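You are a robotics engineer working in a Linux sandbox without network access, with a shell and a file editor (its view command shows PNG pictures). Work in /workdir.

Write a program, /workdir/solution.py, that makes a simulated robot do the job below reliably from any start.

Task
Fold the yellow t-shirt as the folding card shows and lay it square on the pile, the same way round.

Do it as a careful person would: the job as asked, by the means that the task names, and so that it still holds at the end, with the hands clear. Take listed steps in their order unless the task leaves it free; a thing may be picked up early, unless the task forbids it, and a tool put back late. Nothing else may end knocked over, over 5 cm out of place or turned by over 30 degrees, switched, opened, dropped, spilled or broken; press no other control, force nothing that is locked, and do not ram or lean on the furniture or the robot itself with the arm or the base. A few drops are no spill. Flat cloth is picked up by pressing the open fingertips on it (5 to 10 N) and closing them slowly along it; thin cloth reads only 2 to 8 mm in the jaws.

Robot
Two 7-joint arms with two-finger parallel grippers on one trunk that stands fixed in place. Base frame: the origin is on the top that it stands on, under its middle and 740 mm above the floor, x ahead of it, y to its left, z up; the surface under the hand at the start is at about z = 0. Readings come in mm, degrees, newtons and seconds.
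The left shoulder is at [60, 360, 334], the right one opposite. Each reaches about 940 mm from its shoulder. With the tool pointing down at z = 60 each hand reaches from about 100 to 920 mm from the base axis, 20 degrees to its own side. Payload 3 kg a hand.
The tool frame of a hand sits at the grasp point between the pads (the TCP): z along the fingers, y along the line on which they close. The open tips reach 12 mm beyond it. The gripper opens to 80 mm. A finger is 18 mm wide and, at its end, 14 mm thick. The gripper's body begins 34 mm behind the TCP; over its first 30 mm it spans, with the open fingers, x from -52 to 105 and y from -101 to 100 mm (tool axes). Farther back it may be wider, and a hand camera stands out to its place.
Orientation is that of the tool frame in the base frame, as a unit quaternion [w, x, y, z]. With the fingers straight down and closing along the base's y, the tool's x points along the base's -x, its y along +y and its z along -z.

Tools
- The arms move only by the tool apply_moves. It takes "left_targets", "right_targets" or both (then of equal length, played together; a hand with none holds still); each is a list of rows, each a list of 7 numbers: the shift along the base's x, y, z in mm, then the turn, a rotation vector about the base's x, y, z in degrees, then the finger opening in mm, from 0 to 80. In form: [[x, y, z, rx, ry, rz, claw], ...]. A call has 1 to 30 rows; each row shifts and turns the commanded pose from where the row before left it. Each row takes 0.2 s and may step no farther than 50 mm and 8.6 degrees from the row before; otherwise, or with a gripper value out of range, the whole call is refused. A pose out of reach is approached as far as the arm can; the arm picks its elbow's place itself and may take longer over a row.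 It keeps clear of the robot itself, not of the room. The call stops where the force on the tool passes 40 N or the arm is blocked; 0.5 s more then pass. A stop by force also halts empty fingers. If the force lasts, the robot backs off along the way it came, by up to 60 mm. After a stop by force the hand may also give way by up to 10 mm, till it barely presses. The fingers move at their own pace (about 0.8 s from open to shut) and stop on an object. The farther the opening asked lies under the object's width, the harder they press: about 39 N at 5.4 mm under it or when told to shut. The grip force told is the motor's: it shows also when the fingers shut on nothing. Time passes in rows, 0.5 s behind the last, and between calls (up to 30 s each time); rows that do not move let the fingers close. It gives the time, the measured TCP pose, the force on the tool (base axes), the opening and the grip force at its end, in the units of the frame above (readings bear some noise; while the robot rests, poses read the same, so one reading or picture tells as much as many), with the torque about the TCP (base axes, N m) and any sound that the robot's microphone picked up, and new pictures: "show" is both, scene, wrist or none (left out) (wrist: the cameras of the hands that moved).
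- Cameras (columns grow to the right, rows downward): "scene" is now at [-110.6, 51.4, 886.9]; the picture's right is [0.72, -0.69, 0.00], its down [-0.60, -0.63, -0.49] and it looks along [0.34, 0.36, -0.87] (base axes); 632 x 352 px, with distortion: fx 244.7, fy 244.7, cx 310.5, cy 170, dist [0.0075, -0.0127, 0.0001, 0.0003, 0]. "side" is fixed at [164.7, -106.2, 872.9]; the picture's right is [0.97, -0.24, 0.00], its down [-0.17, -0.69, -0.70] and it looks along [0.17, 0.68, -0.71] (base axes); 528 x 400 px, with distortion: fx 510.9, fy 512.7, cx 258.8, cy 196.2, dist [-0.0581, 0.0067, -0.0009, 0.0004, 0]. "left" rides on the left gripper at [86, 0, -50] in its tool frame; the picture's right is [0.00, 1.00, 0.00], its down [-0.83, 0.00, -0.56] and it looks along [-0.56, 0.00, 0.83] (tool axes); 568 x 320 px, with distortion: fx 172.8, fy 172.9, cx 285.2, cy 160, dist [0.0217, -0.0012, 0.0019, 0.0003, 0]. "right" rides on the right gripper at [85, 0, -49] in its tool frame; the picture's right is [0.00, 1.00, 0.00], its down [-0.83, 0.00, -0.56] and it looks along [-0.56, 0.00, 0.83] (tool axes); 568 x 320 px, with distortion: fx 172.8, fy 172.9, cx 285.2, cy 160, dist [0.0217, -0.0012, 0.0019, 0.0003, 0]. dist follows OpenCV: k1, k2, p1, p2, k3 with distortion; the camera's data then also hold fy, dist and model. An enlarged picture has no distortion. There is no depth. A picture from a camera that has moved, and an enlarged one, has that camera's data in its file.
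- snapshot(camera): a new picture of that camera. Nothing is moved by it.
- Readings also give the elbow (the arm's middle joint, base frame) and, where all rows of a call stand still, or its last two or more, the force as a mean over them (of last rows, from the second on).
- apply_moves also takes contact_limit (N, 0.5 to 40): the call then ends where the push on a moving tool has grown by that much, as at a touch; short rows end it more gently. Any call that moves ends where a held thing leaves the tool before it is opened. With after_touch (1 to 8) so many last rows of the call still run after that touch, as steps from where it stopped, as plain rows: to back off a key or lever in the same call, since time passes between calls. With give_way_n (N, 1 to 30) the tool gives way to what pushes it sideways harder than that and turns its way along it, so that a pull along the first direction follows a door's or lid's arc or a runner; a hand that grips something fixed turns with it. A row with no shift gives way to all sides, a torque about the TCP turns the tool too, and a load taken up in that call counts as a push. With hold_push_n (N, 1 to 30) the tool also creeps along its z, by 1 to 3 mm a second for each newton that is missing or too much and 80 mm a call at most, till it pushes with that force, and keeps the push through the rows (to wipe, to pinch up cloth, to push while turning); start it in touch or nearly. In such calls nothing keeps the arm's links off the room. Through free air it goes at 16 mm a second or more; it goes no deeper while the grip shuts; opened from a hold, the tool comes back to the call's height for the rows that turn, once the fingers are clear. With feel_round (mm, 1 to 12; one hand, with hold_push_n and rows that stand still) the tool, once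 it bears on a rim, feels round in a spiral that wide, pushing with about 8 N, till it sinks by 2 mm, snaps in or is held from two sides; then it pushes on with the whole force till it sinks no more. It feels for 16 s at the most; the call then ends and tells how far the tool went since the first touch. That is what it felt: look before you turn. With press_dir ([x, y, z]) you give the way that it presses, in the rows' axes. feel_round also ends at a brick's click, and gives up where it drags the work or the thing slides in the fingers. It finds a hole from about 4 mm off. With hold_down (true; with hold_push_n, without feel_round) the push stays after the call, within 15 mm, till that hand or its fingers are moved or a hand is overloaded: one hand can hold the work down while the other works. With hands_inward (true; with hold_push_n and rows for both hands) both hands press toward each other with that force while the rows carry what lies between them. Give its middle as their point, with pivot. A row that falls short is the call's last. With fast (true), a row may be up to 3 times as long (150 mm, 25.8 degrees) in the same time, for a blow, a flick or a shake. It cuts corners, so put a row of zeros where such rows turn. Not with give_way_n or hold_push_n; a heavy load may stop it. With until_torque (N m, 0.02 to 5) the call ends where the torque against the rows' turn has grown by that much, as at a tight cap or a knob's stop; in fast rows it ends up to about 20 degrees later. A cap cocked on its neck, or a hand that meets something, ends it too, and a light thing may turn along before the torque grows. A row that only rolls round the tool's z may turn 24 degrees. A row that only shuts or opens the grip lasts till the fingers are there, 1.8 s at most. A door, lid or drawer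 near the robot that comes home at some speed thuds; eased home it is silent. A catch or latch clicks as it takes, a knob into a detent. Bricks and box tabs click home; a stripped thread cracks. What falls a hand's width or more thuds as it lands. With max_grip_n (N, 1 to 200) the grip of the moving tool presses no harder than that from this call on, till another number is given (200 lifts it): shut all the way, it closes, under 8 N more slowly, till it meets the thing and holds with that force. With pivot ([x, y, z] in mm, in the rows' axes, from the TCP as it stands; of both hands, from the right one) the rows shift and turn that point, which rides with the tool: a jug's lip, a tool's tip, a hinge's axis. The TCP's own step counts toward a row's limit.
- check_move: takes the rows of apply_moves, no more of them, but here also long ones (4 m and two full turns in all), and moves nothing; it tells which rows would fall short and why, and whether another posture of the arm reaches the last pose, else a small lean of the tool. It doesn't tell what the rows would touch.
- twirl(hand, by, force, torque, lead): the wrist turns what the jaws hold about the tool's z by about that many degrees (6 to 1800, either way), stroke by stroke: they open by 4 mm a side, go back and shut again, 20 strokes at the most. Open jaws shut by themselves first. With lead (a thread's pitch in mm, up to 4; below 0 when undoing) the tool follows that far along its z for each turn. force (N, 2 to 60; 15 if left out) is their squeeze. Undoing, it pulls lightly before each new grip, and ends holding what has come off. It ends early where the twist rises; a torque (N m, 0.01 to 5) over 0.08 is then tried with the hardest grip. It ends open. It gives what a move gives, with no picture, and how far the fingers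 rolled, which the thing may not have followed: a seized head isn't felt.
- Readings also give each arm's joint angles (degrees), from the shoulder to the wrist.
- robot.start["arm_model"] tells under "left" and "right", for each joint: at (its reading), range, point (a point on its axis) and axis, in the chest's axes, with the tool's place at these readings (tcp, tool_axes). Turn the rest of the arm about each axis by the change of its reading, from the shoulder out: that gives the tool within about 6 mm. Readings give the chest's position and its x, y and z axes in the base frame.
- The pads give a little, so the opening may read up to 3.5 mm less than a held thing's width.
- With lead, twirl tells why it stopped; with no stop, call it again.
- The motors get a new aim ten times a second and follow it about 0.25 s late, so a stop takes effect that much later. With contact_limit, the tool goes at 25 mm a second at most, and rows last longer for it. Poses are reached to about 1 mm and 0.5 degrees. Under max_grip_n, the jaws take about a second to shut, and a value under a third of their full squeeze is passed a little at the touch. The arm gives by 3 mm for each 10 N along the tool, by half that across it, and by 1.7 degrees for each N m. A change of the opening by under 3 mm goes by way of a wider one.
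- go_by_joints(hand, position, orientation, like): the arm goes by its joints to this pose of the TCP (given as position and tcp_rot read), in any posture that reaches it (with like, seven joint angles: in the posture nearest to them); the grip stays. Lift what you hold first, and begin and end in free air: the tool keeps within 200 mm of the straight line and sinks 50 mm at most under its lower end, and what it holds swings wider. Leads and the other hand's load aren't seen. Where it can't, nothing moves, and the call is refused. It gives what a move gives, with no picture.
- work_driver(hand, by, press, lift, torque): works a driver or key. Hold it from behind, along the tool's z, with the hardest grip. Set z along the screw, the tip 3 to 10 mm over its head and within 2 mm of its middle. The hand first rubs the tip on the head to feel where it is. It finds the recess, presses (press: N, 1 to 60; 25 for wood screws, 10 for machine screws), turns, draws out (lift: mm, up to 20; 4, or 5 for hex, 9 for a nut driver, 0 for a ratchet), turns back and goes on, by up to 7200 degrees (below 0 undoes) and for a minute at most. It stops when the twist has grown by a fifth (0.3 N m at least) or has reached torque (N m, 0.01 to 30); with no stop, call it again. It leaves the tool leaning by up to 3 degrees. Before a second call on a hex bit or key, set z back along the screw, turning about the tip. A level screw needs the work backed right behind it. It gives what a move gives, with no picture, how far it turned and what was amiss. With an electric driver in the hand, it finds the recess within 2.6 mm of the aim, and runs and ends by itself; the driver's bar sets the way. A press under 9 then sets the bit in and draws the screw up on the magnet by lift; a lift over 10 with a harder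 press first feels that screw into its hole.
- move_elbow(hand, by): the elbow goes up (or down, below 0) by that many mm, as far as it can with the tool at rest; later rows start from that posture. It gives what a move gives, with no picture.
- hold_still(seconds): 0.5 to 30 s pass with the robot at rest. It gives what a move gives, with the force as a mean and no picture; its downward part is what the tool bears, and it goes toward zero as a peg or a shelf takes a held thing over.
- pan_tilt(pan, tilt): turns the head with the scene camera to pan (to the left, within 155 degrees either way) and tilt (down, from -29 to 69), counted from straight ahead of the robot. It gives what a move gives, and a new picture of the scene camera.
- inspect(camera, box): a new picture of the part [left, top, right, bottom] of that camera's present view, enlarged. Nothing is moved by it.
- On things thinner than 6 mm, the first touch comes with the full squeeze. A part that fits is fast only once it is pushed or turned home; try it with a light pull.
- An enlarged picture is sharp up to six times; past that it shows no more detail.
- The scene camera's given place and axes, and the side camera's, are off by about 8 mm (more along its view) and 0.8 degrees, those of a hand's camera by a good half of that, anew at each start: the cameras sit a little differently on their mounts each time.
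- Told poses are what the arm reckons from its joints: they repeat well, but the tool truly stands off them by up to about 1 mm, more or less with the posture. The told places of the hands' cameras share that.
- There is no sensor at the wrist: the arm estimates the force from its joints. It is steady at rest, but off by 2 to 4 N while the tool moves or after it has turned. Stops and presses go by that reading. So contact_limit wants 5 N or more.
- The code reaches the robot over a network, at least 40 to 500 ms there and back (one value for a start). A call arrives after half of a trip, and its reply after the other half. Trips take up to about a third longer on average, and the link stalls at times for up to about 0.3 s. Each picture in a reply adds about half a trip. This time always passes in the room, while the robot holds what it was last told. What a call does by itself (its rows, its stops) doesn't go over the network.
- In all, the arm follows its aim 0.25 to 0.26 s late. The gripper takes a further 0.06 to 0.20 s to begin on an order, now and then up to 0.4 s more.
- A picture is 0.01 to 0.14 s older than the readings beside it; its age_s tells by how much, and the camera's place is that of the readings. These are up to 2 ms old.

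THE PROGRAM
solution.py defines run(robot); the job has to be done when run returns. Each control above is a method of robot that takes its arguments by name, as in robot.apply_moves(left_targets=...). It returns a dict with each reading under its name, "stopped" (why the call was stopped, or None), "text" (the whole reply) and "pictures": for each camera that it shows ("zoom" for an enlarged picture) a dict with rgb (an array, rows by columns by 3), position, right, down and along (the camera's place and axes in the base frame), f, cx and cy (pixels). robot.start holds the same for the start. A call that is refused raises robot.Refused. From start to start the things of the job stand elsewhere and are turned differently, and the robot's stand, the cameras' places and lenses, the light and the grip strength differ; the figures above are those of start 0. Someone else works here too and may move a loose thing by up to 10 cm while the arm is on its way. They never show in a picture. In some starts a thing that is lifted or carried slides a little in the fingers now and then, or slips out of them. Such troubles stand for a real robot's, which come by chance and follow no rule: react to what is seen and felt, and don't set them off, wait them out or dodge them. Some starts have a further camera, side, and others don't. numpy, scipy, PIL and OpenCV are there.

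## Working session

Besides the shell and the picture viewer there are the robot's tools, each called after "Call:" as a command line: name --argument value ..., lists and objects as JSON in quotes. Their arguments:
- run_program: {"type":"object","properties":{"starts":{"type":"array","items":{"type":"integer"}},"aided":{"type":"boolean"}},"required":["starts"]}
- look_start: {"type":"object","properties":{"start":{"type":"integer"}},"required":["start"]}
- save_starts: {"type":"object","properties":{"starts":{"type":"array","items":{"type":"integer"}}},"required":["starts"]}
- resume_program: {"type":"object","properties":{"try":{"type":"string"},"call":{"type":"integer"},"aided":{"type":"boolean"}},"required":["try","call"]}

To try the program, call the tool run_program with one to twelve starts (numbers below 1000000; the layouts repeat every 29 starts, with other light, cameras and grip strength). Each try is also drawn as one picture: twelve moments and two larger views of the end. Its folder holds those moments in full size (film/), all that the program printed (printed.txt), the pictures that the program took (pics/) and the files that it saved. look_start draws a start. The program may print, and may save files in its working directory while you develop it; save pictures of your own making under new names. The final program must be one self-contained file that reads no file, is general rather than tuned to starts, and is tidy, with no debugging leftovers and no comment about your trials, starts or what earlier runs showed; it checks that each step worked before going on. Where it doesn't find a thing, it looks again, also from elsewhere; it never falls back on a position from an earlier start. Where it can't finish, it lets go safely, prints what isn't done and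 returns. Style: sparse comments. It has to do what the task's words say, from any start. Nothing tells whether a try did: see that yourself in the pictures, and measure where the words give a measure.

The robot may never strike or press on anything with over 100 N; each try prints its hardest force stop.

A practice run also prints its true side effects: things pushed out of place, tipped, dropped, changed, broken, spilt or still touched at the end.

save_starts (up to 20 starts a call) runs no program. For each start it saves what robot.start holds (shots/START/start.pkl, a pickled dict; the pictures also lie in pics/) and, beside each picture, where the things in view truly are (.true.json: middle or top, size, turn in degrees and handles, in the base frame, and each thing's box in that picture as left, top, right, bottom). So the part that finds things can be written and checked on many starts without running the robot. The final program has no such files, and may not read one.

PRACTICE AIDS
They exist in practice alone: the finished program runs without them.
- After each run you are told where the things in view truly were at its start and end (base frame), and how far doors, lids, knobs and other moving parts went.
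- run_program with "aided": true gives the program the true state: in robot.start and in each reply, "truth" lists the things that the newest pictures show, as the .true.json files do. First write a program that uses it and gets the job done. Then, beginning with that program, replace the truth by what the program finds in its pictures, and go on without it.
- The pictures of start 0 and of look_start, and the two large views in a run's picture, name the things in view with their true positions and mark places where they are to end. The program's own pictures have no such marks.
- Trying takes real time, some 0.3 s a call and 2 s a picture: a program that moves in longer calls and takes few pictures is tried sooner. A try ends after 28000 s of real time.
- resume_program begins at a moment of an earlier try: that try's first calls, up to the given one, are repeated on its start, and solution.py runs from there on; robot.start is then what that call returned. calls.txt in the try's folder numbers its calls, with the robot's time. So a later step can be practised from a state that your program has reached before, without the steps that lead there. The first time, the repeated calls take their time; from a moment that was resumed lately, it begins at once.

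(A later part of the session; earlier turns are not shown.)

View /workdir/pics/s.png

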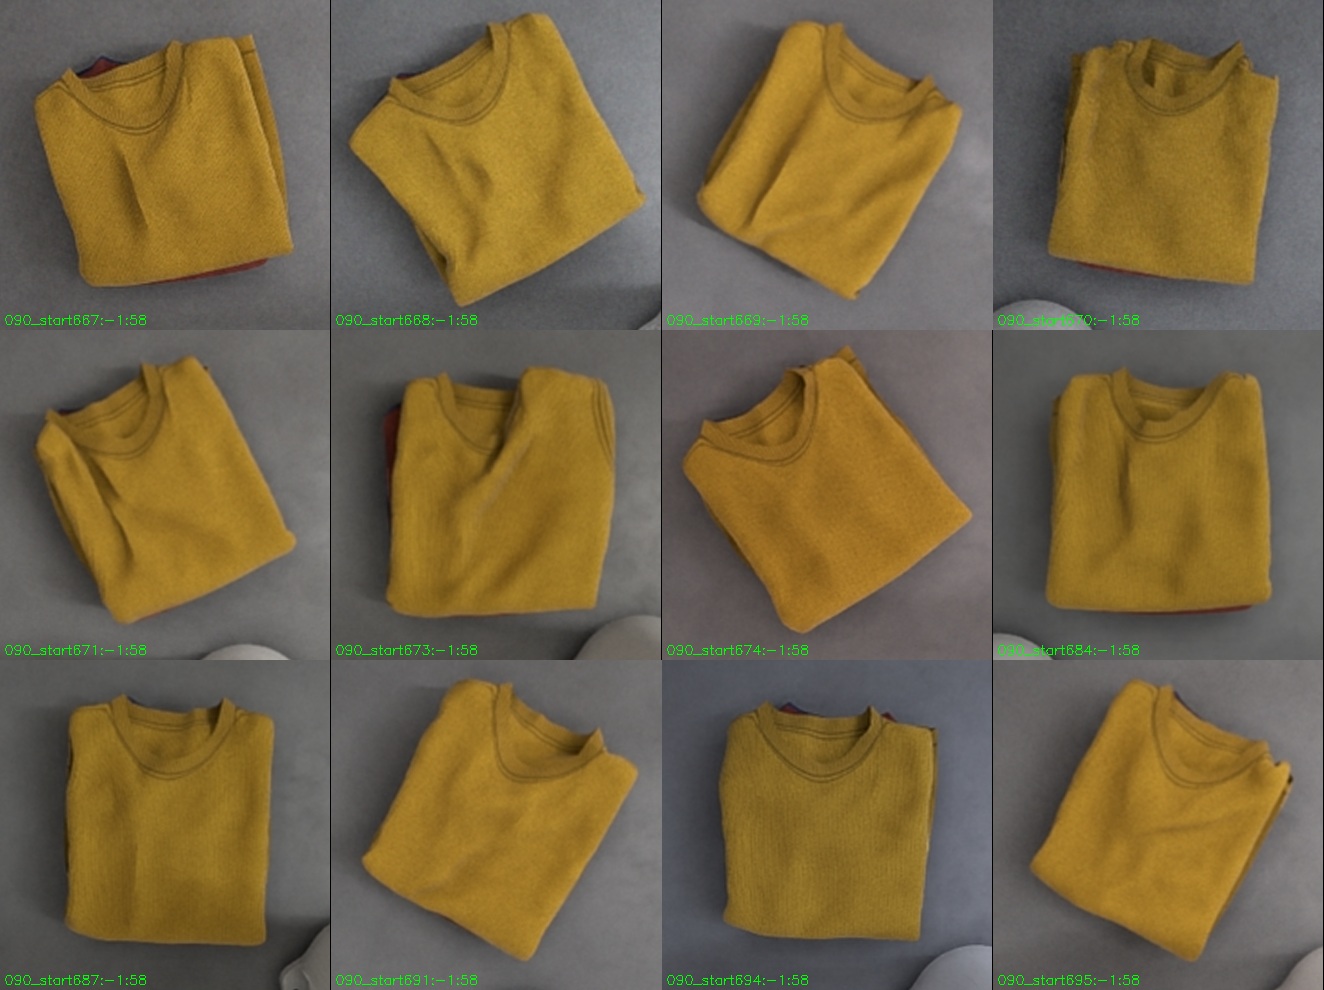

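```bash
cd /workdir && cmp final.py solution.py && wc -l final.py && ls runs | tail -15 && cat runs/090_start673/printed.txt && ls runs/090_start673/pics | head -80
```

```text
938 final.py
089_start609
089_start616
089_start638
090_start667
090_start668
090_start669
090_start670
090_start671
090_start673
090_start674
090_start684
090_start687
090_start691
090_start694
090_start695
Not done: lay it square on the pile (the edges stand off the pile's by: [[-5. 14.]
 [36.  0.]] mm, where 0 were expected)
000_left.json
000_left.png
000_right.json
000_right.png
000_scene.json
000_scene.png
000_side.json
000_side.png
005_zoom.json
005_zoom.png
008_zoom.json
008_zoom.png
010_zoom.json
010_zoom.png
013_zoom.json
013_zoom.png
034_zoom.json
034_zoom.png
051_zoom.json
051_zoom.png
067_zoom.json
067_zoom.png
086_zoom.json
086_zoom.png
107_zoom.json
107_zoom.png
109_zoom.json
109_zoom.png
118_zoom.json
118_zoom.png
139_zoom.json
139_zoom.png
```

```bash
cd /workdir && cat final.py | head -520
```

```text
"""Fold the yellow t-shirt as on the card and lay it on the pile.

The shirt is laid on its face, its sides and sleeves go in, its hem goes up to the collar, and it is turned over and
drawn on to the pile. Each step is planned from a picture and checked on the next. Units: mm, degrees, newtons.
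"""
from contextlib import suppress

import cv2
import numpy as np
from scipy.ndimage import gaussian_filter, map_coordinates
from scipy.optimize import least_squares
from scipy.spatial.transform import Rotation

LEFT, RIGHT = HANDS = ('left', 'right')
SIDE = {LEFT: 1, RIGHT: -1}
SHOULDER = {h: np.array([60.0, 360.0 * SIDE[h], 334.0]) for h in HANDS}
TRUNK = np.array([-100.0, 0.0])
GIVE = .3  # mm that an arm gives for each newton along the tool


class Trouble(Exception):
    """A step did not work."""


class Stopped(Trouble):
    """The robot ended a move early."""


class OutOfReach(Trouble):
    """An arm fell short of its pose."""


class NoHold(Trouble):
    """The fingers missed the cloth or lost it."""


# ---------------------------------------------------------------- geometry

def heading(angle):
    return np.array([np.cos(np.radians(angle)), np.sin(np.radians(angle))])


def bearing(v):
    return np.degrees(np.arctan2(v[1], v[0]))


def unit(v):
    return v / np.linalg.norm(v)


def nearest(angle, near, period):
    return angle + period * np.round((near - angle) / period)


def turn(vector):
    return Rotation.from_rotvec(vector, degrees=True).as_matrix()


class Frame:
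    """Axes on the table: u from the hem to the collar, v to its left (side 1) or right (side -1)."""

    def __init__(self, origin, angle, side=1):
        self.origin, self.angle, self.side = np.array(origin, float), angle, side
        self.u, self.v = heading(angle), side * heading(angle + 90)

    def at(self, u, v):
        return self.origin + u * self.u + v * self.v

    def local(self, points):
        return (points - self.origin) @ self.u, (points - self.origin) @ self.v

    def moved(self, u, v, by=0.0):
        return Frame(self.at(u, v), self.angle + by, self.side)


def pose(xy, z, yaw, lean=(0, 0)):
    """Tool pose with the fingers down; they point towards `lean` by as many degrees as it is long."""
    return np.array([xy[0], xy[1], z], float), turn([lean[1], -lean[0], 0]) @ turn([0, 0, yaw]) @ np.diag([-1.0, 1, -1])


def yaw_of(axes):
    return bearing(axes[:, 1]) - 90


def eased(hand, xy, z, yaw, lean=(0, 0), about=None):
    """The same, leaning just enough to keep the wrist within reach and clear of both shoulders.

    A pinch that closes along `about` leans as little as it can, and only so that both fingers stay level."""
    out, other = unit(xy - SHOULDER[hand][:2]), SHOULDER[hand] * [1, -1, 1]
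    way = out if about is None else heading(nearest(bearing(about) + 90, bearing(out), 180))
    if about is None and np.linalg.norm(xy - SHOULDER[hand][:2]) < 470 and way[1] * SIDE[hand] < -.3:
        way = unit(np.array([way[0], -.3 * SIDE[hand]]))
    lean = np.array(lean, float)
    for _ in range(25):
        place, axes = pose(xy, z, yaw, lean)
        reach = place - 207 * axes[:, 2] - SHOULDER[hand]
        wrist = np.linalg.norm(reach + 88 * unit(np.cross(np.cross([0, 0, 1], reach), axes[:, 2])))
        if not (250 if about is None else 208) <= wrist <= 708:
            lean += 2 * way * np.sign(wrist - 470)
        elif about is None and np.linalg.norm(reach + SHOULDER[hand] - other) < 255:
            lean += 2 * unit(other[:2] - xy)
        else:
            break
    return place, axes


def drawn_in(hand, goal):
    """For a pose of the stretched arm, a nearer and higher one from which it can swing without sweeping wide."""
    out = goal[0][:2] - SHOULDER[hand][:2]
    if np.linalg.norm(out) > 690:
        return eased(hand, SHOULDER[hand][:2] + 610 * unit(out), max(goal[0][2], 330), yaw_of(goal[1]))
    return None


def steps(start, legs, length, angle=8.0):
    """Cuts the legs ({hand: pose}) into rows that the hands play together."""
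    rows, now = {h: [] for h in start}, dict(start)
    for leg in legs:
        moves = {h: np.r_[leg[h][0] - now[h][0],
                          Rotation.from_matrix(leg[h][1] @ now[h][1].T).as_rotvec(degrees=True)] for h in rows}
        sizes = [(np.linalg.norm(m[:3]) / length, np.linalg.norm(m[3:]) / angle) for m in moves.values()]
        n = max(1, int(np.ceil(np.max(sizes))))
        for h in rows:
            rows[h] += [moves[h] / n] * n
        now = leg
    return rows


# ---------------------------------------------------------------- arm model

LINKS = np.array([[0, 0, 0], [0, 0, 0], [0, 0, 316], [82.5, 0, 0], [-82.5, 0, 384], [0, 0, 0], [-88, 0, 107]])
LOWEST, HIGHEST = np.array([[-164, -99, -164, 6, -164, -33, -209], [164, 99, 164, 176, 164, 179, 119]])


def chain(hand, joints):
    """Tool place, tool axes, joint places and joint axes."""
    place, axes, points, hinges = SHOULDER[hand], np.eye(3), [], []
    for i, angle in enumerate(np.radians(joints)):
        place = place + axes @ LINKS[i]
        sign = 1 if i % 2 else -SIDE[hand]
        c, s = np.cos(angle), sign * np.sin(angle)
        points.append(place)
        hinges.append(axes[:, 1] if i % 2 else sign * axes[:, 2])
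        axes = axes @ ([[c, 0, s], [0, 1, 0], [-s, 0, c]] if i % 2 else [[c, -s, 0], [s, c, 0], [0, 0, 1]])
    return place + 100 * axes[:, 2], axes, np.array(points), np.array(hinges)


def follow(hand, joints, goal, rounds=2, free=np.ones(7)):
    """The least change of the joints that reaches the goal, which is how the arm itself moves."""
    for _ in range(rounds):
        place, axes, points, hinges = chain(hand, joints)
        error = np.r_[(goal[0] - place) / 300, Rotation.from_matrix(goal[1] @ axes.T).as_rotvec()]
        jacobian = np.vstack([np.cross(hinges, place - points).T / 300, hinges.T]) * free
        change = jacobian.T @ np.linalg.solve(jacobian @ jacobian.T + 1e-3 * np.eye(6), error)
        joints = joints + np.degrees(change) / max(1, 2 * np.abs(change).max())
    return joints


def posture(hand, goal, swing=0.0):
    """Joints for a pose, with the third joint at `swing`."""
    azimuth = bearing(goal[0] - SHOULDER[hand])
    roll = nearest((yaw_of(goal[1]) - azimuth) * SIDE[hand], -45, 360)
    guess = np.array([-azimuth * SIDE[hand] - swing, 0, swing, 120, 0, 60, roll])
    return follow(hand, guess, goal, 14, np.array([1, 1, 0, 1, 1, 1, 1]))


def best_swing(hand, legs, widest):
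    """Cost and swing that best keep the elbow off the trunk and inside `widest`, and the joints off their ends."""
    place, axes = legs[-1][hand]
    legs = [{hand: leg[hand]} for leg in legs]
    if len(legs) > 1:
        legs.append({hand: eased(hand, place[:2], max(place[2], 200), yaw_of(axes))})

    def cost(swing):
        goal, track = legs[0][hand], [posture(hand, legs[0][hand], swing)]
        for row in steps(legs[0], legs[1:], 45, 20)[hand]:
            goal = goal[0] + row[:3], turn(row[3:]) @ goal[1]
            track.append(follow(hand, track[-1], goal))
        track, elbows = np.array(track), np.array([chain(hand, joints)[2][3] for joints in track])
        faults = (elbows[:, 1] - widest,
                  200 - np.linalg.norm(elbows[:, :2] - TRUNK, axis=1),
                  12 * (3 - np.minimum(track - LOWEST, HIGHEST - track)),
                  2 * np.minimum(np.abs(track[:, 2]) - 45, 4 * (track[:, 3] - 160)))
        return max(0, *map(np.max, faults)) + abs(swing) / 5 + np.ptp(track[:, 4]) / 10
    return min((cost(swing), swing) for swing in range(-60, 61, 15))


# ---------------------------------------------------------------- plans

class Pinch:
    """A place to pinch: `edge` lies on the rim of the cloth and `out` points away from the cloth there.

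    The hand leans so that the outer finger gets under the rim while the inner one stands on the cloth."""

    def __init__(self, hand, edge, out, yaw, depth=34, spare=4, height=16, lean=3, push=8):
        self.hand, self.edge, self.out, self.depth, self.height, self.push = hand, edge, out, depth, height, push
        self.gap, self.lean, self.yaw = depth + spare, -lean * out, nearest(bearing(out) - 90, yaw, 180)

    @property
    def spot(self):
        return self.edge - self.depth * self.out

    def between(self, inward=0.0):
        return self.spot + self.out * self.gap / 2 * (1 - inward)

    def above(self, z, aside):
        return eased(self.hand, self.between() + [0, aside * SIDE[self.hand]], z, self.yaw, self.lean)

    def down(self, inward=0.0):
        return eased(self.hand, self.between(inward), self.height, self.yaw, self.lean, about=self.out)


def approach(pinches):
    legs = [{p.hand: p.above(z, aside) for p in pinches} for z, aside in ((200, 40 * (len(pinches) - 1)), (65, 0))]
    return legs + [{p.hand: p.down(inward) for p in pinches} for inward in (0, 1)]


def flip_legs(shirt, lane, hem, sleeve):
    """Lifts one side of the shirt, lays the shirt down on its other face along `lane` and tucks that side back in."""
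    (u0, u1), (v0, v1) = shirt.local(np.array([hem.spot, sleeve.spot]))
    span, rise = np.hypot(u1 - u0, v1 - v0) - 1, v1 - v0
    short = 214 - v1

    def leg(frame, places, lean=0):
        return {p.hand: eased(p.hand, frame.at(u, v), z, p.yaw + frame.angle - shirt.angle, lean * frame.v)
                for p, (u, v, z) in zip((hem, sleeve), places)}

    def hanging(share, v, z, lean, tilt):
        frame = Frame(shirt.at(200, 0) * (1 - share) + lane.at(200, 0) * share,
                      shirt.angle + share * (lane.angle - shirt.angle), shirt.side).moved(-200, 0)
        drop = rise * (1 - tilt)
        return leg(frame, [(u1 - np.sqrt(span ** 2 - drop ** 2), v, z - drop), (u1, v, z)], lean)

    def tucking(va, za, vb, zb):
        length = min(u1 - u0, np.sqrt(span ** 2 - (va - vb) ** 2 - (za - zb) ** 2))
        return leg(lane.moved(u1, -105, 5 * lane.side), [(u0 - u1, va, za), (u0 - u1 + length, vb, zb)])

    return [hanging(.1, 160, 115, 0, .35), hanging(.45, 135, 260, 10, .7), hanging(.85, 195, 375, 25, .7),
            hanging(1, 270, 425, 30, .55), hanging(1, 220, 410, 30, .4), hanging(1, 80, 335 - short, 23, .4),
            hanging(1, -105, 175 - short, 11, .4), tucking(0, 57, 0, 165 - short),
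            tucking(35, 50, 60 - short / 2, 105 - short / 2), tucking(73, 26, 115 - short, 32)]


def fold_legs(pinches, goals, heights, leans):
    """Carries each pinch in a low arch to its goal, with the fingers trailing."""
    legs = []
    for s in (.1, .25, .4, .5, .6, .75, .88, 1):
        legs.append({})
        for p, goal, height, lean in zip(pinches, goals, heights, leans):
            way = goal - p.spot
            z = 18 + (height - 18) * s + .7 * np.linalg.norm(way) * min(s, 1 - s)
            trailing = -unit(way) * lean * np.clip((s - .15) / .6, 0, 1)
            legs[-1][p.hand] = eased(p.hand, p.spot + s * way, z, p.yaw, trailing)
    return legs


def arch_legs(pinches, ways, arch):
    """Carries two pinches side by side through stations of (distance along their ways, height, trailing lean)."""
    legs = []
    for i, (far, z, lean) in enumerate(arch):
        legs.append({})
        for p, way in zip(pinches, ways):
            apart = SIDE[p.hand] * heading(nearest(bearing(way) + 90, 90, 180)) * min(7, 3 * i + 1)
            legs[-1][p.hand] = eased(p.hand, p.spot + far * way, z, p.yaw, -lean * unit(way) - apart)
    return legs


def hem_legs(pinches, goals, back, slack):
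    """Draws the shirt `back` along the table by its hem, and carries the hem over to the goals."""
    far = np.mean([np.linalg.norm(goal - p.spot) for p, goal in zip(pinches, goals)])
    room = np.interp(back, [70, 100], [1, .3])
    if back:
        arch = [(back, 40, 0), ((back - slack) / 2, 65, 0), (16 - slack, 110, 0), (70 - slack, 122, 2)]
    else:
        arch = [(12, 55, 0), (70, 115, 2)]
    arch += [(.47 * far, .5 * far, 5), (far - 100, 125, 9), (far - 50, 88, 13), (far, 50, 15),
             (far + 30 + 15 * room, 45, 15)]
    return arch_legs(pinches, [(goal - p.spot) / far for p, goal in zip(pinches, goals)],
                     [(along - back, z, lean * room) for along, z, lean in arch])


def turning_legs(pinches, way, hanging):
    """Lifts the open end till the packet stands on its fold, and lays it down on its other face."""
    far = hanging + 45
    arch = [(0, 60, 0), (0, 130, 0), (5, hanging + 20, 0), (55, hanging + 5, 3), (.55 * far, .8 * hanging, 8),
            (far - 50, 85, 12), (far, 46, 15), (far + 85, 35, 15)]
    return arch_legs(pinches, [way] * 2, arch)


def sliding_legs(start, goal, by, yaw, bend):
    """The cloth lags the hand by a few degrees. A long piece also bends, which turning too far and back undoes."""
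    lag = np.clip(.75 * by, -4.5, 4.5)
    pressed = [pose(start + s * (goal - start), 24, yaw + s * (by + lag + bend * by)) for s in np.linspace(0, 1, 7)]
    if abs(bend * by) > 5:
        pressed.append(pose(goal, 24, yaw + by - lag))
    return [{LEFT: station} for station in [eased(LEFT, start, 200, yaw), pose(start, 70, yaw)] + pressed]


def flipping_lane(shirt):
    """Where the shirt is turned over: about where it lies, but within the reach of both arms."""
    x, y = np.minimum(shirt.at(230, 0), [437, np.inf])
    if y > 370:
        return Frame([x - 18, y + 10], 87, shirt.side).moved(-225, 0)
    if shirt.side > 0:
        return Frame([x + 32, y + 5], 3, shirt.side).moved(-225, 0)
    levels = [0, 100, 200, 300]
    middle = [x + np.interp(y, levels, [28, 46, 40, 46]), y + np.interp(y, levels, [10, -10, -25, -45])]
    return Frame(middle, 2, shirt.side).moved(-225, 0)


def folding_place(home, more):
    """A place for the hem at which both hands get down beside their bases, and how far from them they are there."""
    y = min(home[1] - 15, max(home[1] - 75, 122), 372)
    room = np.interp(y, [125, 225], [286, 294]) + more
    x = 46 + np.sqrt(max(room ** 2 - (abs(y) - 285) ** 2, 200 ** 2))
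    over = np.clip(x - home[0] + 96 - more, 0, 30)
    return Frame([x - over, y + 1.7 * over], -over / 3), room


def beyond_reach(xy):
    """How much nearer along x a place must be for the upright right hand."""
    return xy[0] - SHOULDER[RIGHT][0] - np.sqrt(max(798 ** 2 - (xy[1] - SHOULDER[RIGHT][1]) ** 2, 0))


def pulling_way(pile):
    """The direction in which the bundle is drawn on to the pile: from the front right, clear of the left base."""
    base = SHOULDER[LEFT][:2]
    for angle in np.arange(np.clip(pile.angle + 140, 0, np.interp(pile.origin[0], [270, 420], [132, 112])), 90, -2):
        if np.linalg.norm(pile.origin + 85 * heading(angle) - base) > 225 or pile.origin[1] > base[1]:
            return heading(angle)
    return heading(90)


def rim_along(frame, size, way):
    """Distance from the middle of a box to its rim in that direction."""
    return np.min(size / 2 / np.maximum(np.abs([way @ frame.u, way @ frame.v]), 1e-6))


def leading_pinch(bundle, size, angle):
    """Pinch through all layers at the rim that leads, `angle` from the collar's direction."""
    angle -= np.interp(angle, [118, 130], [11, 7])
    way = heading(bundle.angle + angle)
    corner = np.clip((angle - 112) / 25, 0, 1)
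    out = heading(bundle.angle + 90 + corner * (angle - 90))
    depth = 48 + 2 * corner
    spot = bundle.origin + way * (rim_along(bundle, size, way) - depth / (way @ out))
    return Pinch(LEFT, spot + depth * out, out, bundle.angle, depth, spare=8, height=22, lean=9, push=12)


def drawing_legs(bundle, pile, size, pinch, way):
    """Draws the bundle over the edge of the pile, with its leading part lifted."""
    goal = pile.at(*bundle.local(pinch.spot)) + (4 * way @ pile.u - 1) * pile.u + 11 * pile.v
    yaw = pinch.yaw + nearest(pile.angle - bundle.angle, 0, 360)
    rim = pile.origin - way * rim_along(pile, size, way)

    def station(xy, z):
        """A hand that has to lean swings and twists the cloth under it, which is made up for."""
        lean = np.zeros(2)
        for _ in range(3):
            place, axes = eased(LEFT, xy - .4 * lean, z, yaw - .7 * (lean @ pile.u + 6))
            lean = np.degrees(axes[:2, 2])
        return {LEFT: (place, axes)}

    return [{LEFT: eased(LEFT, pinch.spot + 10 * way, 70, pinch.yaw)}, station(rim + 10 * way, 130),
            station(goal - 115 * way, 145), station(goal - 40 * way, 110), station(goal, 72)]


# ---------------------------------------------------------------- moving

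class Arms:
    def __init__(self, robot):
        self.robot, self.now = robot, robot.start
        self.gap = dict.fromkeys(HANDS, 80.0)
        self.widest = 375.0

    def pose(self, hand):
        axes = Rotation.from_quat(np.roll(self.now[hand + '_tcp_rot'], -1)).as_matrix()
        return np.array(self.now[hand + '_position'], float), axes

    def holds(self, hand):
        return 1.3 < self.now[hand + '_finger_gap'] < 20

    def heed(self, reply):
        self.now = reply
        if reply['stopped']:
            raise Stopped(reply['stopped'])

    def play(self, rows, **options):
        for first in range(0, len(next(iter(rows.values()))), 30):
            targets = {h + '_targets': np.array(rows[h][first:first + 30], float).tolist() for h in rows}
            self.heed(self.robot.apply_moves(**targets, **options))
            if 'short by' in self.now['text']:
                break

    def distances(self, legs):
        return [max(np.linalg.norm(leg[h][0] - self.pose(h)[0]) for h in leg) for leg in legs]

    def move(self, legs, length=45.0, within=15):
        """Goes through the legs, leaving out one at which an arm falls short."""
        for _ in range(3):
            rows = steps({h: self.pose(h) for h in legs[0]}, legs, length)
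            self.play({h: [[*row, self.gap[h]] for row in rows[h]] for h in rows})
            left = self.distances(legs)
            if left[-1] < within:
                return
            legs = legs[np.argmin(left) + 1:] or legs[-1:]
        raise OutOfReach('a pose is out of reach')

    def carry(self, legs, length):
        """Moves with cloth in the fingers. If one hand loses it, the other lays it back."""
        start = {h: self.pose(h) for h in legs[0]}
        try:
            self.move(legs, length)
        finally:
            if not all(map(self.holds, start)):
                done = np.argmin(self.distances(legs))
                if any(map(self.holds, start)):
                    self.move(legs[:done][::-1] + [start], length)
                raise NoHold('the cloth slipped out of the fingers')

    def grip(self, hands, gap, rows=2, **options):
        self.gap.update(dict.fromkeys(hands, gap))
        self.play({h: [[0] * 6 + [gap]] * rows for h in hands}, **options)

    def shift(self, hands, by, length=45.0):
        self.move([{h: (self.pose(h)[0] + by, self.pose(h)[1]) for h in hands}], length)

    def shake(self, way):
        """Moves both hands to and fro, which frees cloth that hangs on a pad."""
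        self.play({h: [[*(k * way), 0, 0, 0, 0, self.gap[h]] for k in (1, -2, 2, -2, 1)] for h in HANDS})

    def rise(self, hands, z=200, away=(0, 0)):
        """Up and upright, moving `away` and a little apart once the fingers are clear."""
        legs = [{}, {}]
        for h in hands:
            place, axes = self.pose(h)
            if place[2] < z - 10:
                aside = np.add(away, [0, 35 * SIDE[h] * (len(hands) - 1)])
                for leg, share, height in zip(legs, (.3, 1), (max(place[2], .6 * z), z)):
                    leg[h] = eased(h, place[:2] + share * aside, height, yaw_of(axes))
        try:
            if legs[0]:
                self.move(legs, within=z / 2.5)
        except OutOfReach:
            for h in legs[1]:
                self.travel(h, legs[1:])

    def release(self):
        """Opens both hands and lifts them clear, whatever has gone before."""
        for move, *amounts in ((self.grip, 80, 4), (self.shift, [0, 0, 50]), (self.rise, 260)):
            with suppress(Trouble, self.robot.Refused):
                move(HANDS, *amounts)

    def travel(self, hand, legs, swing=None):
        """Goes to the first of the legs, in a posture that suits them all."""
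        goal, swing = legs[0][hand], best_swing(hand, legs, self.widest)[1] if swing is None else swing
        if drawn_in(hand, self.pose(hand)):
            self.move([{hand: drawn_in(hand, self.pose(hand))}], within=60)
        end = drawn_in(hand, goal) or goal
        for stations in ([end], [eased(hand, end[0][:2] + [40, 60 * SIDE[hand]], 380, yaw_of(end[1])), end]):
            with suppress(self.robot.Refused):
                for place, axes in stations:
                    self.heed(self.robot.go_by_joints(
                        hand=hand, position=place.tolist(), like=posture(hand, (place, axes), swing).tolist(),
                        orientation=np.roll(Rotation.from_matrix(axes).as_quat(), 1).tolist()))
                break
        if self.distances([{hand: goal}])[0] > 10:
            self.move([{hand: end}, {hand: goal}], within=50)

    def park_right(self):
        place = pose([400, -430], 400, 0)
        if np.linalg.norm(self.pose(RIGHT)[0] - place[0]) > 30:
            self.travel(RIGHT, [{RIGHT: place}])

    def look(self, xy, yaw=0):
        """A picture from straight above the place."""
        self.rise(HANDS)
        self.park_right()
        if self.gap[LEFT] < 60:
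            self.grip([LEFT], 80)
        xy = np.array([np.clip(xy[0], 245, 480), xy[1]])
        self.travel(LEFT, [{LEFT: eased(LEFT, xy + 57 * heading(yaw), 400, yaw, -25 * heading(yaw))}])
        height, width = self.robot.start['pictures'][LEFT]['rgb'].shape[:2]
        box = [int(share * size) for share, size in zip((.27, .08, .73, .78), (width, height) * 2)]
        reply = self.robot.inspect(camera=LEFT, box=box)
        return reply['pictures']['zoom']

    def descend(self, legs):
        try:
            self.move(legs)
        except OutOfReach:
            raise NoHold('an arm does not get down to the cloth') from None

    def press(self, aim, push):
        """Lowers the open fingertips from the heights last aimed at, till the arms give as they should under `push`."""
        for _ in range(6):
            lack = {h: np.clip(GIVE * push[h] + aim[h] - self.pose(h)[0][2], 0, 5) for h in aim}
            if max(lack.values()) < .5:
                break
            aim = {h: aim[h] - lack[h] for h in aim}
            self.play({h: [[0, 0, -lack[h] / 2, 0, 0, 0, self.gap[h]]] * 2 for h in aim})

    def shut(self, pinches):
        """Shuts the fingers along the cloth, the inner one staying where it is, and lifts them a little."""
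        self.gap.update({p.hand: 0 for p in pinches})
        for _ in range(3):
            gaps = [self.now[p.hand + '_finger_gap'] for p in pinches]
            n = int(max(gaps) / 13) + 1
            rows = {p.hand: [[*(-p.out * gap / 2 / n), 0, 0, 0, 0, gap * left / n] for left in range(n)[::-1]]
                    + [[0] * 7, [0, 0, 8, 0, 0, 0, 0]] for p, gap in zip(pinches, gaps)}
            with suppress(Stopped):
                return self.play(rows)

    def pinch(self, pinches):
        """Presses the open fingertips on the cloth and shuts them; a hand that comes up empty tries a wider bite."""
        for _ in range(3):
            self.gap.update({p.hand: p.gap for p in pinches})
            self.descend(approach(pinches)[1:3])
            with suppress(Stopped):
                self.press({p.hand: p.height for p in pinches}, {p.hand: p.push for p in pinches})
```

```bash
cd /workdir && sed -n 520,940p final.py
```

```text
                self.press({p.hand: p.height for p in pinches}, {p.hand: p.push for p in pinches})
            self.shut(pinches)
            pinches = [p for p in pinches if not self.holds(p.hand)]
            if not pinches:
                return
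            self.play({p.hand: [[*(p.out * p.gap / 4), 0, 0, 0, 0, p.gap * part] for part in (.5, 1)] for p in pinches})
            for p in pinches:
                p.depth, p.gap, p.push = p.depth + 3, min(p.gap + 7, 80), p.push + 2
        raise NoHold('the fingers get no hold of the cloth')


# ---------------------------------------------------------------- seeing

def channels(picture):
    """Red, green and blue, scaled so that the table, which fills most of the picture, is grey."""
    rgb = picture['rgb'] + 1.0
    return np.moveaxis(rgb / np.median(rgb / rgb[..., 1:2], axis=(0, 1)), -1, 0).astype(np.float32)


def yellow(r, g, b):
    return (r > 1.35 * b + 10) & (g > .62 * r) & (g > 1.25 * b) & (r > 36)


def red(r, g, b):
    return (r > 1.5 * g + 5) & (r > 1.15 * b) & (g < 1.25 * b + 5) & (r > 32)


class Camera:
    """The camera that took a picture, corrected by `error`: a shift and a turn in its own axes."""

    def __init__(self, picture, error):
        axes = np.transpose([picture[a] for a in ('right', 'down', 'along')])
        self.place, self.axes = picture['position'] + axes @ error[:3], axes @ turn(error[3:])
        self.f, self.centre = picture['f'], np.array([picture['cx'], picture['cy']])

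    def pixels(self, points):
        rays = (points - self.place) @ self.axes
        return self.centre + self.f * rays[..., :2] / np.maximum(rays[..., 2:], 1e-3)

    def points(self, pixels, z):
        rays = np.c_[(pixels - self.centre) / self.f, np.ones(len(pixels))] @ self.axes.T
        return self.place + rays * (z - self.place[2]) / rays[:, 2:]


def largest(mask):
    """The outline of the largest blob of a mask, and that blob filled."""
    for cleaning in (cv2.MORPH_OPEN, cv2.MORPH_CLOSE):
        mask = cv2.morphologyEx(mask.astype(np.uint8), cleaning, np.ones((3, 3)))
    outlines = cv2.findContours(mask, cv2.RETR_EXTERNAL, cv2.CHAIN_APPROX_NONE)[0]
    outline = max(outlines, key=cv2.contourArea, default=np.zeros((1, 1, 2), np.int32))
    return outline[:, 0], cv2.drawContours(np.zeros_like(mask), [outline], -1, 1, -1)


def mount_error(pictures):
    """How the camera sits on the hand, from pictures of the spread shirt: its outline must be the same in all."""
    outlines, masks = zip(*[largest(yellow(*channels(p))) for p in pictures])
    outlines = [o[np.all((o > 3) & (o < np.array(m.shape[::-1]) - 4), axis=1)][::3] for o, m in zip(outlines, masks)]
    inside, outside = (cv2.distanceTransform(mask, cv2.DIST_L2, 5) for mask in (masks[0], 1 - masks[0]))
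    distance = gaussian_filter(inside - outside, 1.5)
    usual = np.array([4, 4, 5, .4, .4, .4])

    def misfit(x):
        points = np.vstack([Camera(p, x * usual).points(o, 3) for p, o in zip(pictures[1:], outlines[1:])])
        pixels = Camera(pictures[0], x * usual).pixels(points)
        return np.r_[map_coordinates(distance, pixels.T[::-1], order=1, output=float, mode='nearest') - .6, 2 * x]
    fit = least_squares(misfit, least_squares(misfit, np.zeros(6), loss='soft_l1').x, loss='cauchy')
    return fit.x * usual if np.median(np.abs(fit.fun)) < 1 and np.abs(fit.x).max() < 5 else np.zeros(6)


def patch(picture, error, colour, z, cell=1.5):
    """The largest patch of that colour, seen on a level plane at height z, as a grid of points."""
    xs, ys = np.meshgrid(np.arange(60, 860, cell), np.arange(-600, 1050, cell), indexing='ij')
    pixels = Camera(picture, error).pixels(np.stack([xs, ys, np.full_like(xs, z)], -1))
    pixels = np.clip(pixels, -9, 9999).astype(np.float32)
    mask = largest(colour(*[cv2.remap(c, pixels, None, cv2.INTER_LINEAR) for c in channels(picture)]))[1] > 0
    return Patch(np.stack([xs[mask], ys[mask]], 1), cell)


def glimpse(pictures, colour, z, otherwise):
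    """Roughly where wide pictures show that colour."""
    best = max((patch(picture, np.zeros(6), colour, z, 4) for picture in pictures), key=lambda found: found.area)
    return best.middle if best.area > 8e3 else otherwise


class Patch:
    def __init__(self, points, cell):
        self.points, self.area = points, len(points) * cell ** 2

    @property
    def middle(self):
        return self.points.mean(0)

    def rim(self, frame, places, across=True):
        """Lowest and highest v at each u of `places`, or lowest and highest u at each v."""
        along, other = frame.local(self.points)[::1 if across else -1]
        bands = [other[np.abs(along - place) < 5] for place in places]
        if min(map(len, bands)) == 0:
            raise Trouble('the shirt has not the shape that it should have')
        return np.array([np.percentile(band, [.3, 99.7]) for band in bands]).T

    def bounds(self, frame):
        return np.percentile(frame.local(self.points), [.2, 99.8], axis=1).T

    def squared(self, angle, side=1, spread=20):
        """A frame about its middle, turned from `angle` so that the box around the patch is smallest."""
        frames = [Frame(self.middle, angle + by, side) for by in np.arange(-spread, spread + 1)]
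        boxes = [np.diff(np.percentile(f.local(self.points[::7]), [1.5, 98.5], axis=1), axis=0) for f in frames]
        return frames[np.argmin([box.prod() for box in boxes])]

    def aligned(self, frame, first, last, weights):
        """The frame turned along the side edges (weighted low v, high v), between two shares of the length."""
        for _ in range(2):
            places = np.interp(np.linspace(first, last, 14), [0, 1], self.bounds(frame)[0])
            line = np.dot(weights, self.rim(frame, places))
            i, j = np.triu_indices(len(places), 4)
            slope = np.median((line[j] - line[i]) / (places[j] - places[i]))
            frame = frame.moved(0, 0, frame.side * np.degrees(np.arctan(slope)))
        return frame


def spread_frame(cloth):
    """Frame of the spread shirt, from the middle of its hem; v points to the side that the arms can lift best."""
    def hem_length(frame):
        u = frame.local(cloth.points)[0]
        return np.sum(u < np.percentile(u, .05) + 10)
    side = 1 if cloth.middle[1] < -50 else -1
    frame = max((Frame(cloth.middle, angle, side) for angle in range(-40, 41, 2)), key=hem_length)
    frame = cloth.aligned(frame, .06, .45, (.5, .5))
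    start = cloth.bounds(frame)[0, 0]
    return frame.moved(start, cloth.rim(frame, start + np.arange(30, 200, 20)).mean())


def half_frame(cloth, lane):
    """Frame of the shirt with one side folded in, from the hem's end of that fold."""
    frame = cloth.aligned(lane, .09, .82, (1, 0))
    start = cloth.bounds(frame)[0, 0]
    return frame.moved(start, np.median(cloth.rim(frame, start + np.arange(40, 380, 20))[0]))


def box_frame(cloth, angle):
    """Frame about the middle of a folded shirt, and its length and width."""
    frame = cloth.aligned(cloth.squared(angle), .12, .8, (.5, .5))
    (start, end), _ = cloth.bounds(frame)
    low, high = np.median(cloth.rim(frame, np.linspace(start + 25, end - 45, 9)), axis=1)
    return frame.moved((start + end) / 2, (low + high) / 2), np.array([end - start, high - low])


def pile_frame(pile):
    """Frame of the top shirt of the pile, with u towards the end where the shoulders slope away from the collar."""
    def filled(frame):
        u = frame.local(pile.points)[0]
        return np.sum(u > u.max() - 20)
    square = pile.squared(0, spread=45)
    return box_frame(pile, min((square.moved(0, 0, by) for by in (0, 90, 180, -90)), key=filled).angle)


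# ---------------------------------------------------------------- the job

def expect(what, found, wanted, within):
    if np.any(np.abs(np.subtract(found, wanted)) > within):
        raise Trouble(f'{what}: {np.round(found)} mm, where {np.round(wanted)} were expected')


class Job:
    def __init__(self, robot):
        self.robot, self.arms = robot, Arms(robot)
        self.error, self.setbacks = np.zeros(6), 0
        self.picture = self.cloth = self.frame = self.home = self.length = self.pile = self.size = None

    def sightings(self, colour, z, guess):
        """Places worth a look: the guess, then what the wide views show from here and from elsewhere."""
        yield guess
        for y in (100, 300, -150, 100):
            pictures = [self.robot.snapshot(camera=name)['pictures'][name] for name in self.robot.start['pictures']]
            yield glimpse(pictures, colour, z, np.array([400.0, y]))

    def find(self, colour, z, area, guess):
        """The patch of that colour, seen from right above."""
        for place in self.sightings(colour, z, guess):
            for _ in range(3):
                self.picture = self.arms.look([place[0], min(place[1], self.pile.origin[1] + 40 if self.pile else 900)])
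                found = patch(self.picture, self.error, colour, z)
                if found.area < area / 4:
                    break
                if np.linalg.norm(found.middle - place) < 60 and found.area > area:
                    return found
                place = found.middle
        raise Trouble('the shirt is not to be seen' if colour is yellow else 'the pile is not to be seen')

    def see_shirt(self, guess, z):
        self.cloth = self.find(yellow, z, 15e3, guess)

    def see_folded(self, guess, z):
        """Finds the folded shirt near the frame `guess` and gives its length and width."""
        self.see_shirt(guess.origin, z)
        self.frame, size = box_frame(self.cloth, guess.angle)
        return size

    def see_pile(self, guess):
        self.pile, self.size = pile_frame(self.find(red, 35, 25e3, guess))
        self.arms.widest = max(375, self.pile.origin[1] + 60)

    def take(self, pinches, legs, swings=None):
        for p in sorted(pinches, key=lambda p: p.hand):
            self.arms.travel(p.hand, approach(pinches) + legs, (swings or {}).get(p.hand))
        self.arms.pinch(pinches)

    def let_go(self, gap, way):
        self.arms.grip(HANDS, gap)
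        self.arms.shift(HANDS, way, 25)
        self.arms.rise(HANDS, away=(30, 0))

    def carry_over(self, pinches, legs, away, swings=None, shake=None):
        """The fingers open before the last leg and brush the edge flat."""
        self.take(pinches, legs, swings)
        self.arms.carry(legs[:-1], 22)
        self.arms.grip(HANDS, 36)
        if shake is not None:
            self.arms.shake(shake)
        self.arms.move(legs[-1:], 14, 90)
        self.arms.gap.update(dict.fromkeys(HANDS, 50))
        self.arms.rise(HANDS, away=away)

    def slide(self, goal, period=90, bend=0, off=(0, 0)):
        """Turns and shifts the folded shirt with the open fingertips pressed on its middle, or `off` that."""
        start = self.frame
        least = nearest(goal.angle - start.angle, 0, 360)
        azimuth = bearing((start.origin + goal.origin) / 2 - SHOULDER[LEFT][:2])
        plans = [sliding_legs(start.origin + off, goal.origin + off, by, yaw, bend)
                 for by in (least, least - np.copysign(360, least)) if abs(by) < 215
                 for yaw in nearest(start.angle, azimuth - 45 - by / 2, period) + np.array([0, -period, period])]
        legs = min(plans, key=lambda plan: best_swing(LEFT, plan, self.arms.widest)[0])
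        self.arms.travel(LEFT, legs)
        with suppress(Stopped):
            self.arms.descend(legs[1:3])
            self.arms.press({LEFT: legs[2][LEFT][0][2]}, {LEFT: 8})
        with suppress(Stopped):
            self.arms.play({LEFT: [[*row, 80] for row in steps(legs[2], legs[3:], 14)[LEFT]]}, hold_push_n=9)
        self.arms.shift([LEFT], [0, 0, 50])
        return self.see_folded(goal, 15)

    def corners(self, frame, end, shift=0, **manner):
        """Pinches at the corners of the hem (end 0) or of the shoulders (end 1), moved to the right by `shift`."""
        way = frame.u * (2 * end - 1)
        sides = self.cloth.rim(frame, [self.cloth.bounds(frame)[0, end] - (2 * end - 1) * 45])[:, 0]
        places = sides.mean() - shift + max(np.ptp(sides) / 2 - 21, 72) * np.array([1, -1])
        rims = self.cloth.rim(frame, places, across=False)[end]
        return [Pinch(h, frame.at(u, v), way, frame.angle - 90 * SIDE[h], **manner)
                for h, u, v in zip(HANDS, rims, places)]

    def survey(self):
        pictures = self.robot.start['pictures'].values()
        self.arms.rise(HANDS, 370)
        self.see_shirt(glimpse(pictures, yellow, 2, np.array([430.0, 100])), 3)
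        first, middle = self.picture, self.cloth.middle
        self.error = mount_error([first, self.arms.look(middle + [20, -40], -180), self.arms.look(middle + [-40, 140])])
        self.cloth = patch(first, self.error, yellow, 3)
        self.home = spread_frame(self.cloth).at(230, 0)
        self.see_pile(glimpse(pictures, red, 35, middle + [-130, 350]))

    def flip(self):
        shirt = spread_frame(self.cloth)
        (_, self.length), (other, span) = self.cloth.bounds(shirt)
        expect('the two sleeves reach out by', [span, -other], (span - other) / 2, 20)
        lane = flipping_lane(shirt)
        near, far = HANDS[::shirt.side]
        across = abs(lane.angle) > 45
        up = 25 if across else np.interp(np.linalg.norm(shirt.at(18, 150) - SHOULDER[near][:2]), [265, 285], [30, 18])
        side, = self.cloth.rim(shirt, [up + 10])[1]
        top, = self.cloth.rim(shirt, [.79 * span], across=False)[1]
        hem = Pinch(near, shirt.at(up, side), shirt.v, 180 * across, lean=0, push=5)
        sleeve = Pinch(far, shirt.at(top, .79 * span), unit(shirt.u + .85 * shirt.v), 0)
        legs = flip_legs(shirt, lane, hem, sleeve)
        self.take([hem, sleeve], legs)
        self.arms.carry(legs[:4], 35)
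        self.arms.carry(legs[4:], 25)
        self.let_go(50, [*(5 * lane.v), 70])
        self.see_shirt(lane.at(225, 0), 4)
        self.frame = half_frame(self.cloth, lane)
        size = self.cloth.bounds(self.frame)[:, 1]
        expect('the shirt with one side in measures', size, [self.length, span + self.size[1] / 2], 45)

    def fold_side(self):
        frame = half_frame(self.cloth, self.frame)
        u, v = frame.local(self.cloth.points)
        side, tip = self.cloth.rim(frame, [25])[1, 0], np.percentile(v[u > 270], 99.8)
        collar = np.percentile(v[u > u.max() - 14], [0, 100]).mean()
        near, far = HANDS[::frame.side]
        corner = frame.at(np.percentile(u[np.abs(v - side + 20) < 20], .3) + 18, side)
        pinches = [Pinch(near, corner, frame.v, frame.angle + 180 * (abs(frame.angle) > 45), 32, lean=0, push=5),
                   Pinch(far, frame.at(u[(u > 270) & (v > tip - 10)].mean(), tip), frame.v, frame.angle, 36)]
        creases = self.size[1] + 3, np.clip(2 * collar, self.size[1] + 7, self.size[1] + 16)
        goals = [p.spot - 2 * (frame.local(p.spot)[1] - crease) * frame.v for p, crease in zip(pinches, creases)]
        legs = fold_legs(pinches, goals, (45, 55), (30, 40))
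        self.take(pinches, legs, {far: 40} if abs(frame.angle) < 45 else None)
        self.arms.carry(legs, 25)
        self.let_go(70, [*(-20 * frame.v), 50])
        size = self.see_folded(frame.moved(225, 90), 10)
        expect('the shirt with both sides in measures', size, [self.length - 10, self.size[1] + 10], [45, 30])

    def place_strip(self):
        """Slides the narrow shirt to where both hands reach its hem, and gives its length."""
        self.frame, (length, _) = box_frame(self.cloth, self.frame.angle)
        goal, needed = folding_place(self.home, 14 * self.setbacks)
        goal = goal.moved(length / 2, 0)
        for _ in range(2):
            room = min(np.linalg.norm(self.frame.at(14 - length / 2, 75 * SIDE[h]) - SHOULDER[h][:2]) for h in HANDS)
            if abs(self.frame.angle) < 20 and room > needed - 12:
                break
            length, _ = self.slide(goal, period=180, bend=.2)
        return length

    def fold_hem(self):
        length = self.place_strip()
        strip = self.frame
        lower, upper = self.cloth.aligned(strip, .03, .45, (.5, .5)), self.cloth.aligned(strip, .5, .92, (.5, .5))
        pinches = self.corners(lower, 0, spare=6, lean=2, push=6)
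        start, end = (np.mean([p.edge for p in corners], axis=0) for corners in (pinches, self.corners(upper, 1)))

        # A collar beyond reach is drawn back first, which also straightens the shirt about its middle.
        excess = beyond_reach(end - 75 * upper.u - 85 * upper.v)
        back = max(strip.at(length / 2, 0)[0] - self.home[0] - 255, 2 * excess)
        back = min(back, 100) * (back > 30)
        straight = Frame(start, bearing(self.cloth.middle - start)).moved(np.linalg.norm(end - start), 0)
        share = back / 100
        top = Frame(end + share * (straight.origin - end), upper.angle + share * (straight.angle - upper.angle))

        # The hem keeps inside the left edge, since it lags that way when the bundle is drawn on to the pile.
        hem, chest = np.ptp(self.cloth.rim(lower, [30 - length / 2])), np.ptp(self.cloth.rim(upper, [length / 2 - 75]))
        aside, apart = np.clip(12 + (hem - chest) / 2, 4, 13), np.linalg.norm(pinches[0].spot - pinches[1].spot)
        goals = [top.at(-75, SIDE[h] * apart / 2 - aside) for h in HANDS]
        legs = hem_legs(pinches, goals, back, .7 * (self.length - 12 - length))
        self.carry_over(pinches, legs, -30 * strip.u, {LEFT: -60} if back else None)
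        size = self.see_folded(top.moved(-110 - back, 0), 18)
        expect('the shirt with its hem up measures', size, self.size + [20, 10], [45, 30])

    def turn_over(self):
        self.frame, (length, _) = box_frame(self.cloth, self.frame.angle)
        first, last = self.frame.at(length / 2 - 40, -75), self.frame.at(length / 2 - 355, -75)
        if beyond_reach(first) > 15 or np.linalg.norm(last - SHOULDER[LEFT][:2]) < 180:
            place = np.minimum(self.frame.origin, [np.inf, 357])
            length, _ = self.slide(Frame(place + [12 - beyond_reach(place + [length / 2 - 40, -75]), 0], 0))
        packet = self.frame
        pinches = self.corners(packet, 1, 6, depth=np.clip(length - 160, 62, 71), spare=8, height=22, lean=5, push=10)
        hanging = length / 2 + np.mean([packet.local(p.spot)[0] for p in pinches])
        self.carry_over(pinches, turning_legs(pinches, -packet.u, hanging), 60 * packet.u, shake=18 * packet.v)
        size = self.see_folded(packet.moved(-100, 0, 180), 18)
        expect('the turned shirt measures', size, self.size + [5, 10], [45, 30])

    def line_up(self, way):
        """Slides the bundle clear of the left base and beside the pile, the same way round, and gives its size."""
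        self.frame, size = box_frame(self.cloth, self.frame.angle)
        base = SHOULDER[LEFT][:2]
        if np.linalg.norm(self.frame.origin - base) < 325:
            out = unit(self.frame.origin - base)
            size = self.slide(Frame(base + 385 * out, self.frame.angle), period=180, off=62 * out)
        ready = Frame(self.pile.origin - way * (2 * rim_along(self.pile, self.size, way) + 122), self.pile.angle)
        for _ in range(3):
            askew = abs(nearest(self.frame.angle - ready.angle, 0, 360))
            if askew < 5 and np.linalg.norm(self.frame.origin - ready.origin) < 30:
                break
            size = self.slide(ready)
        return size

    def stack(self):
        self.see_pile(self.pile.origin)
        pile, way = self.pile, pulling_way(self.pile)
        size = self.line_up(way)
        pinch = leading_pinch(self.frame, size, bearing(way) - pile.angle)
        legs = drawing_legs(self.frame, pile, self.size, pinch, way)
        self.take([pinch], legs)
        self.arms.carry(legs, 18)
        place, axes = self.arms.pose(LEFT)
        self.arms.move([{LEFT: (np.r_[place[:2], 64], axes)}], 10)
        self.arms.gap[LEFT] = 50
        self.arms.play({LEFT: [[*(pinch.out * 6), 0, 0, 0, 0, gap] for gap in (22, 36, 50)] + [[0] * 6 + [50]] * 2})
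        self.arms.shift([LEFT], [0, 0, 40], 25)
        self.arms.rise([LEFT], away=(100, -60))
        self.smooth(place[:2], bearing(pinch.out))
        self.see_folded(pile, 58)
        expect("the edges stand off the pile's by", self.cloth.bounds(pile) * [-1, 1] - self.size[:, None] / 2, 0, 25)

    def smooth(self, xy, angle):
        """Presses the fingertips on the top of the pile and spreads them across `angle`."""
        plans = [[{LEFT: eased(LEFT, xy + [50, -40], 200, yaw)}, {LEFT: eased(LEFT, xy, 115, yaw)},
                  {LEFT: eased(LEFT, xy, 63, yaw, about=heading(angle + 90))}] for yaw in (angle, angle + 180)]
        legs = min(plans, key=lambda plan: best_swing(LEFT, plan, self.arms.widest)[0])
        self.arms.travel(LEFT, legs)
        self.arms.grip([LEFT], 30)
        self.arms.move(legs[1:], 20)
        self.arms.gap[LEFT] = 80
        self.arms.play({LEFT: [[0] * 6 + [gap] for gap in (40, 50, 60, 70, 80)]})
        self.arms.move(legs[1::-1])

    def attempt(self, step):
        """Tries a step again, after a new look, as long as a lost hold leaves the shirt as it was."""
        for self.setbacks in range(3):
            try:
                return step()
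            except NoHold:
                before = self.cloth
                self.arms.release()
                self.see_shirt(before.middle, 10)
                if self.setbacks == 2 or abs(self.cloth.area / before.area - 1) > .12:
                    raise


def run(robot):
    job = Job(robot)
    steps_left = [(job.survey, 'find the shirt and the pile'), (job.flip, 'turn it face down and fold one side in'),
                  (job.fold_side, 'fold the other side in'), (job.fold_hem, 'fold the hem up'),
                  (job.turn_over, 'turn it over'), (job.stack, 'lay it square on the pile')]
    try:
        while steps_left:
            job.attempt(steps_left[0][0])
            steps_left.pop(0)
    except Exception as trouble:
        job.arms.release()
        print(f'Not done: {"; ".join(name for _, name in steps_left)} ({trouble})')
```

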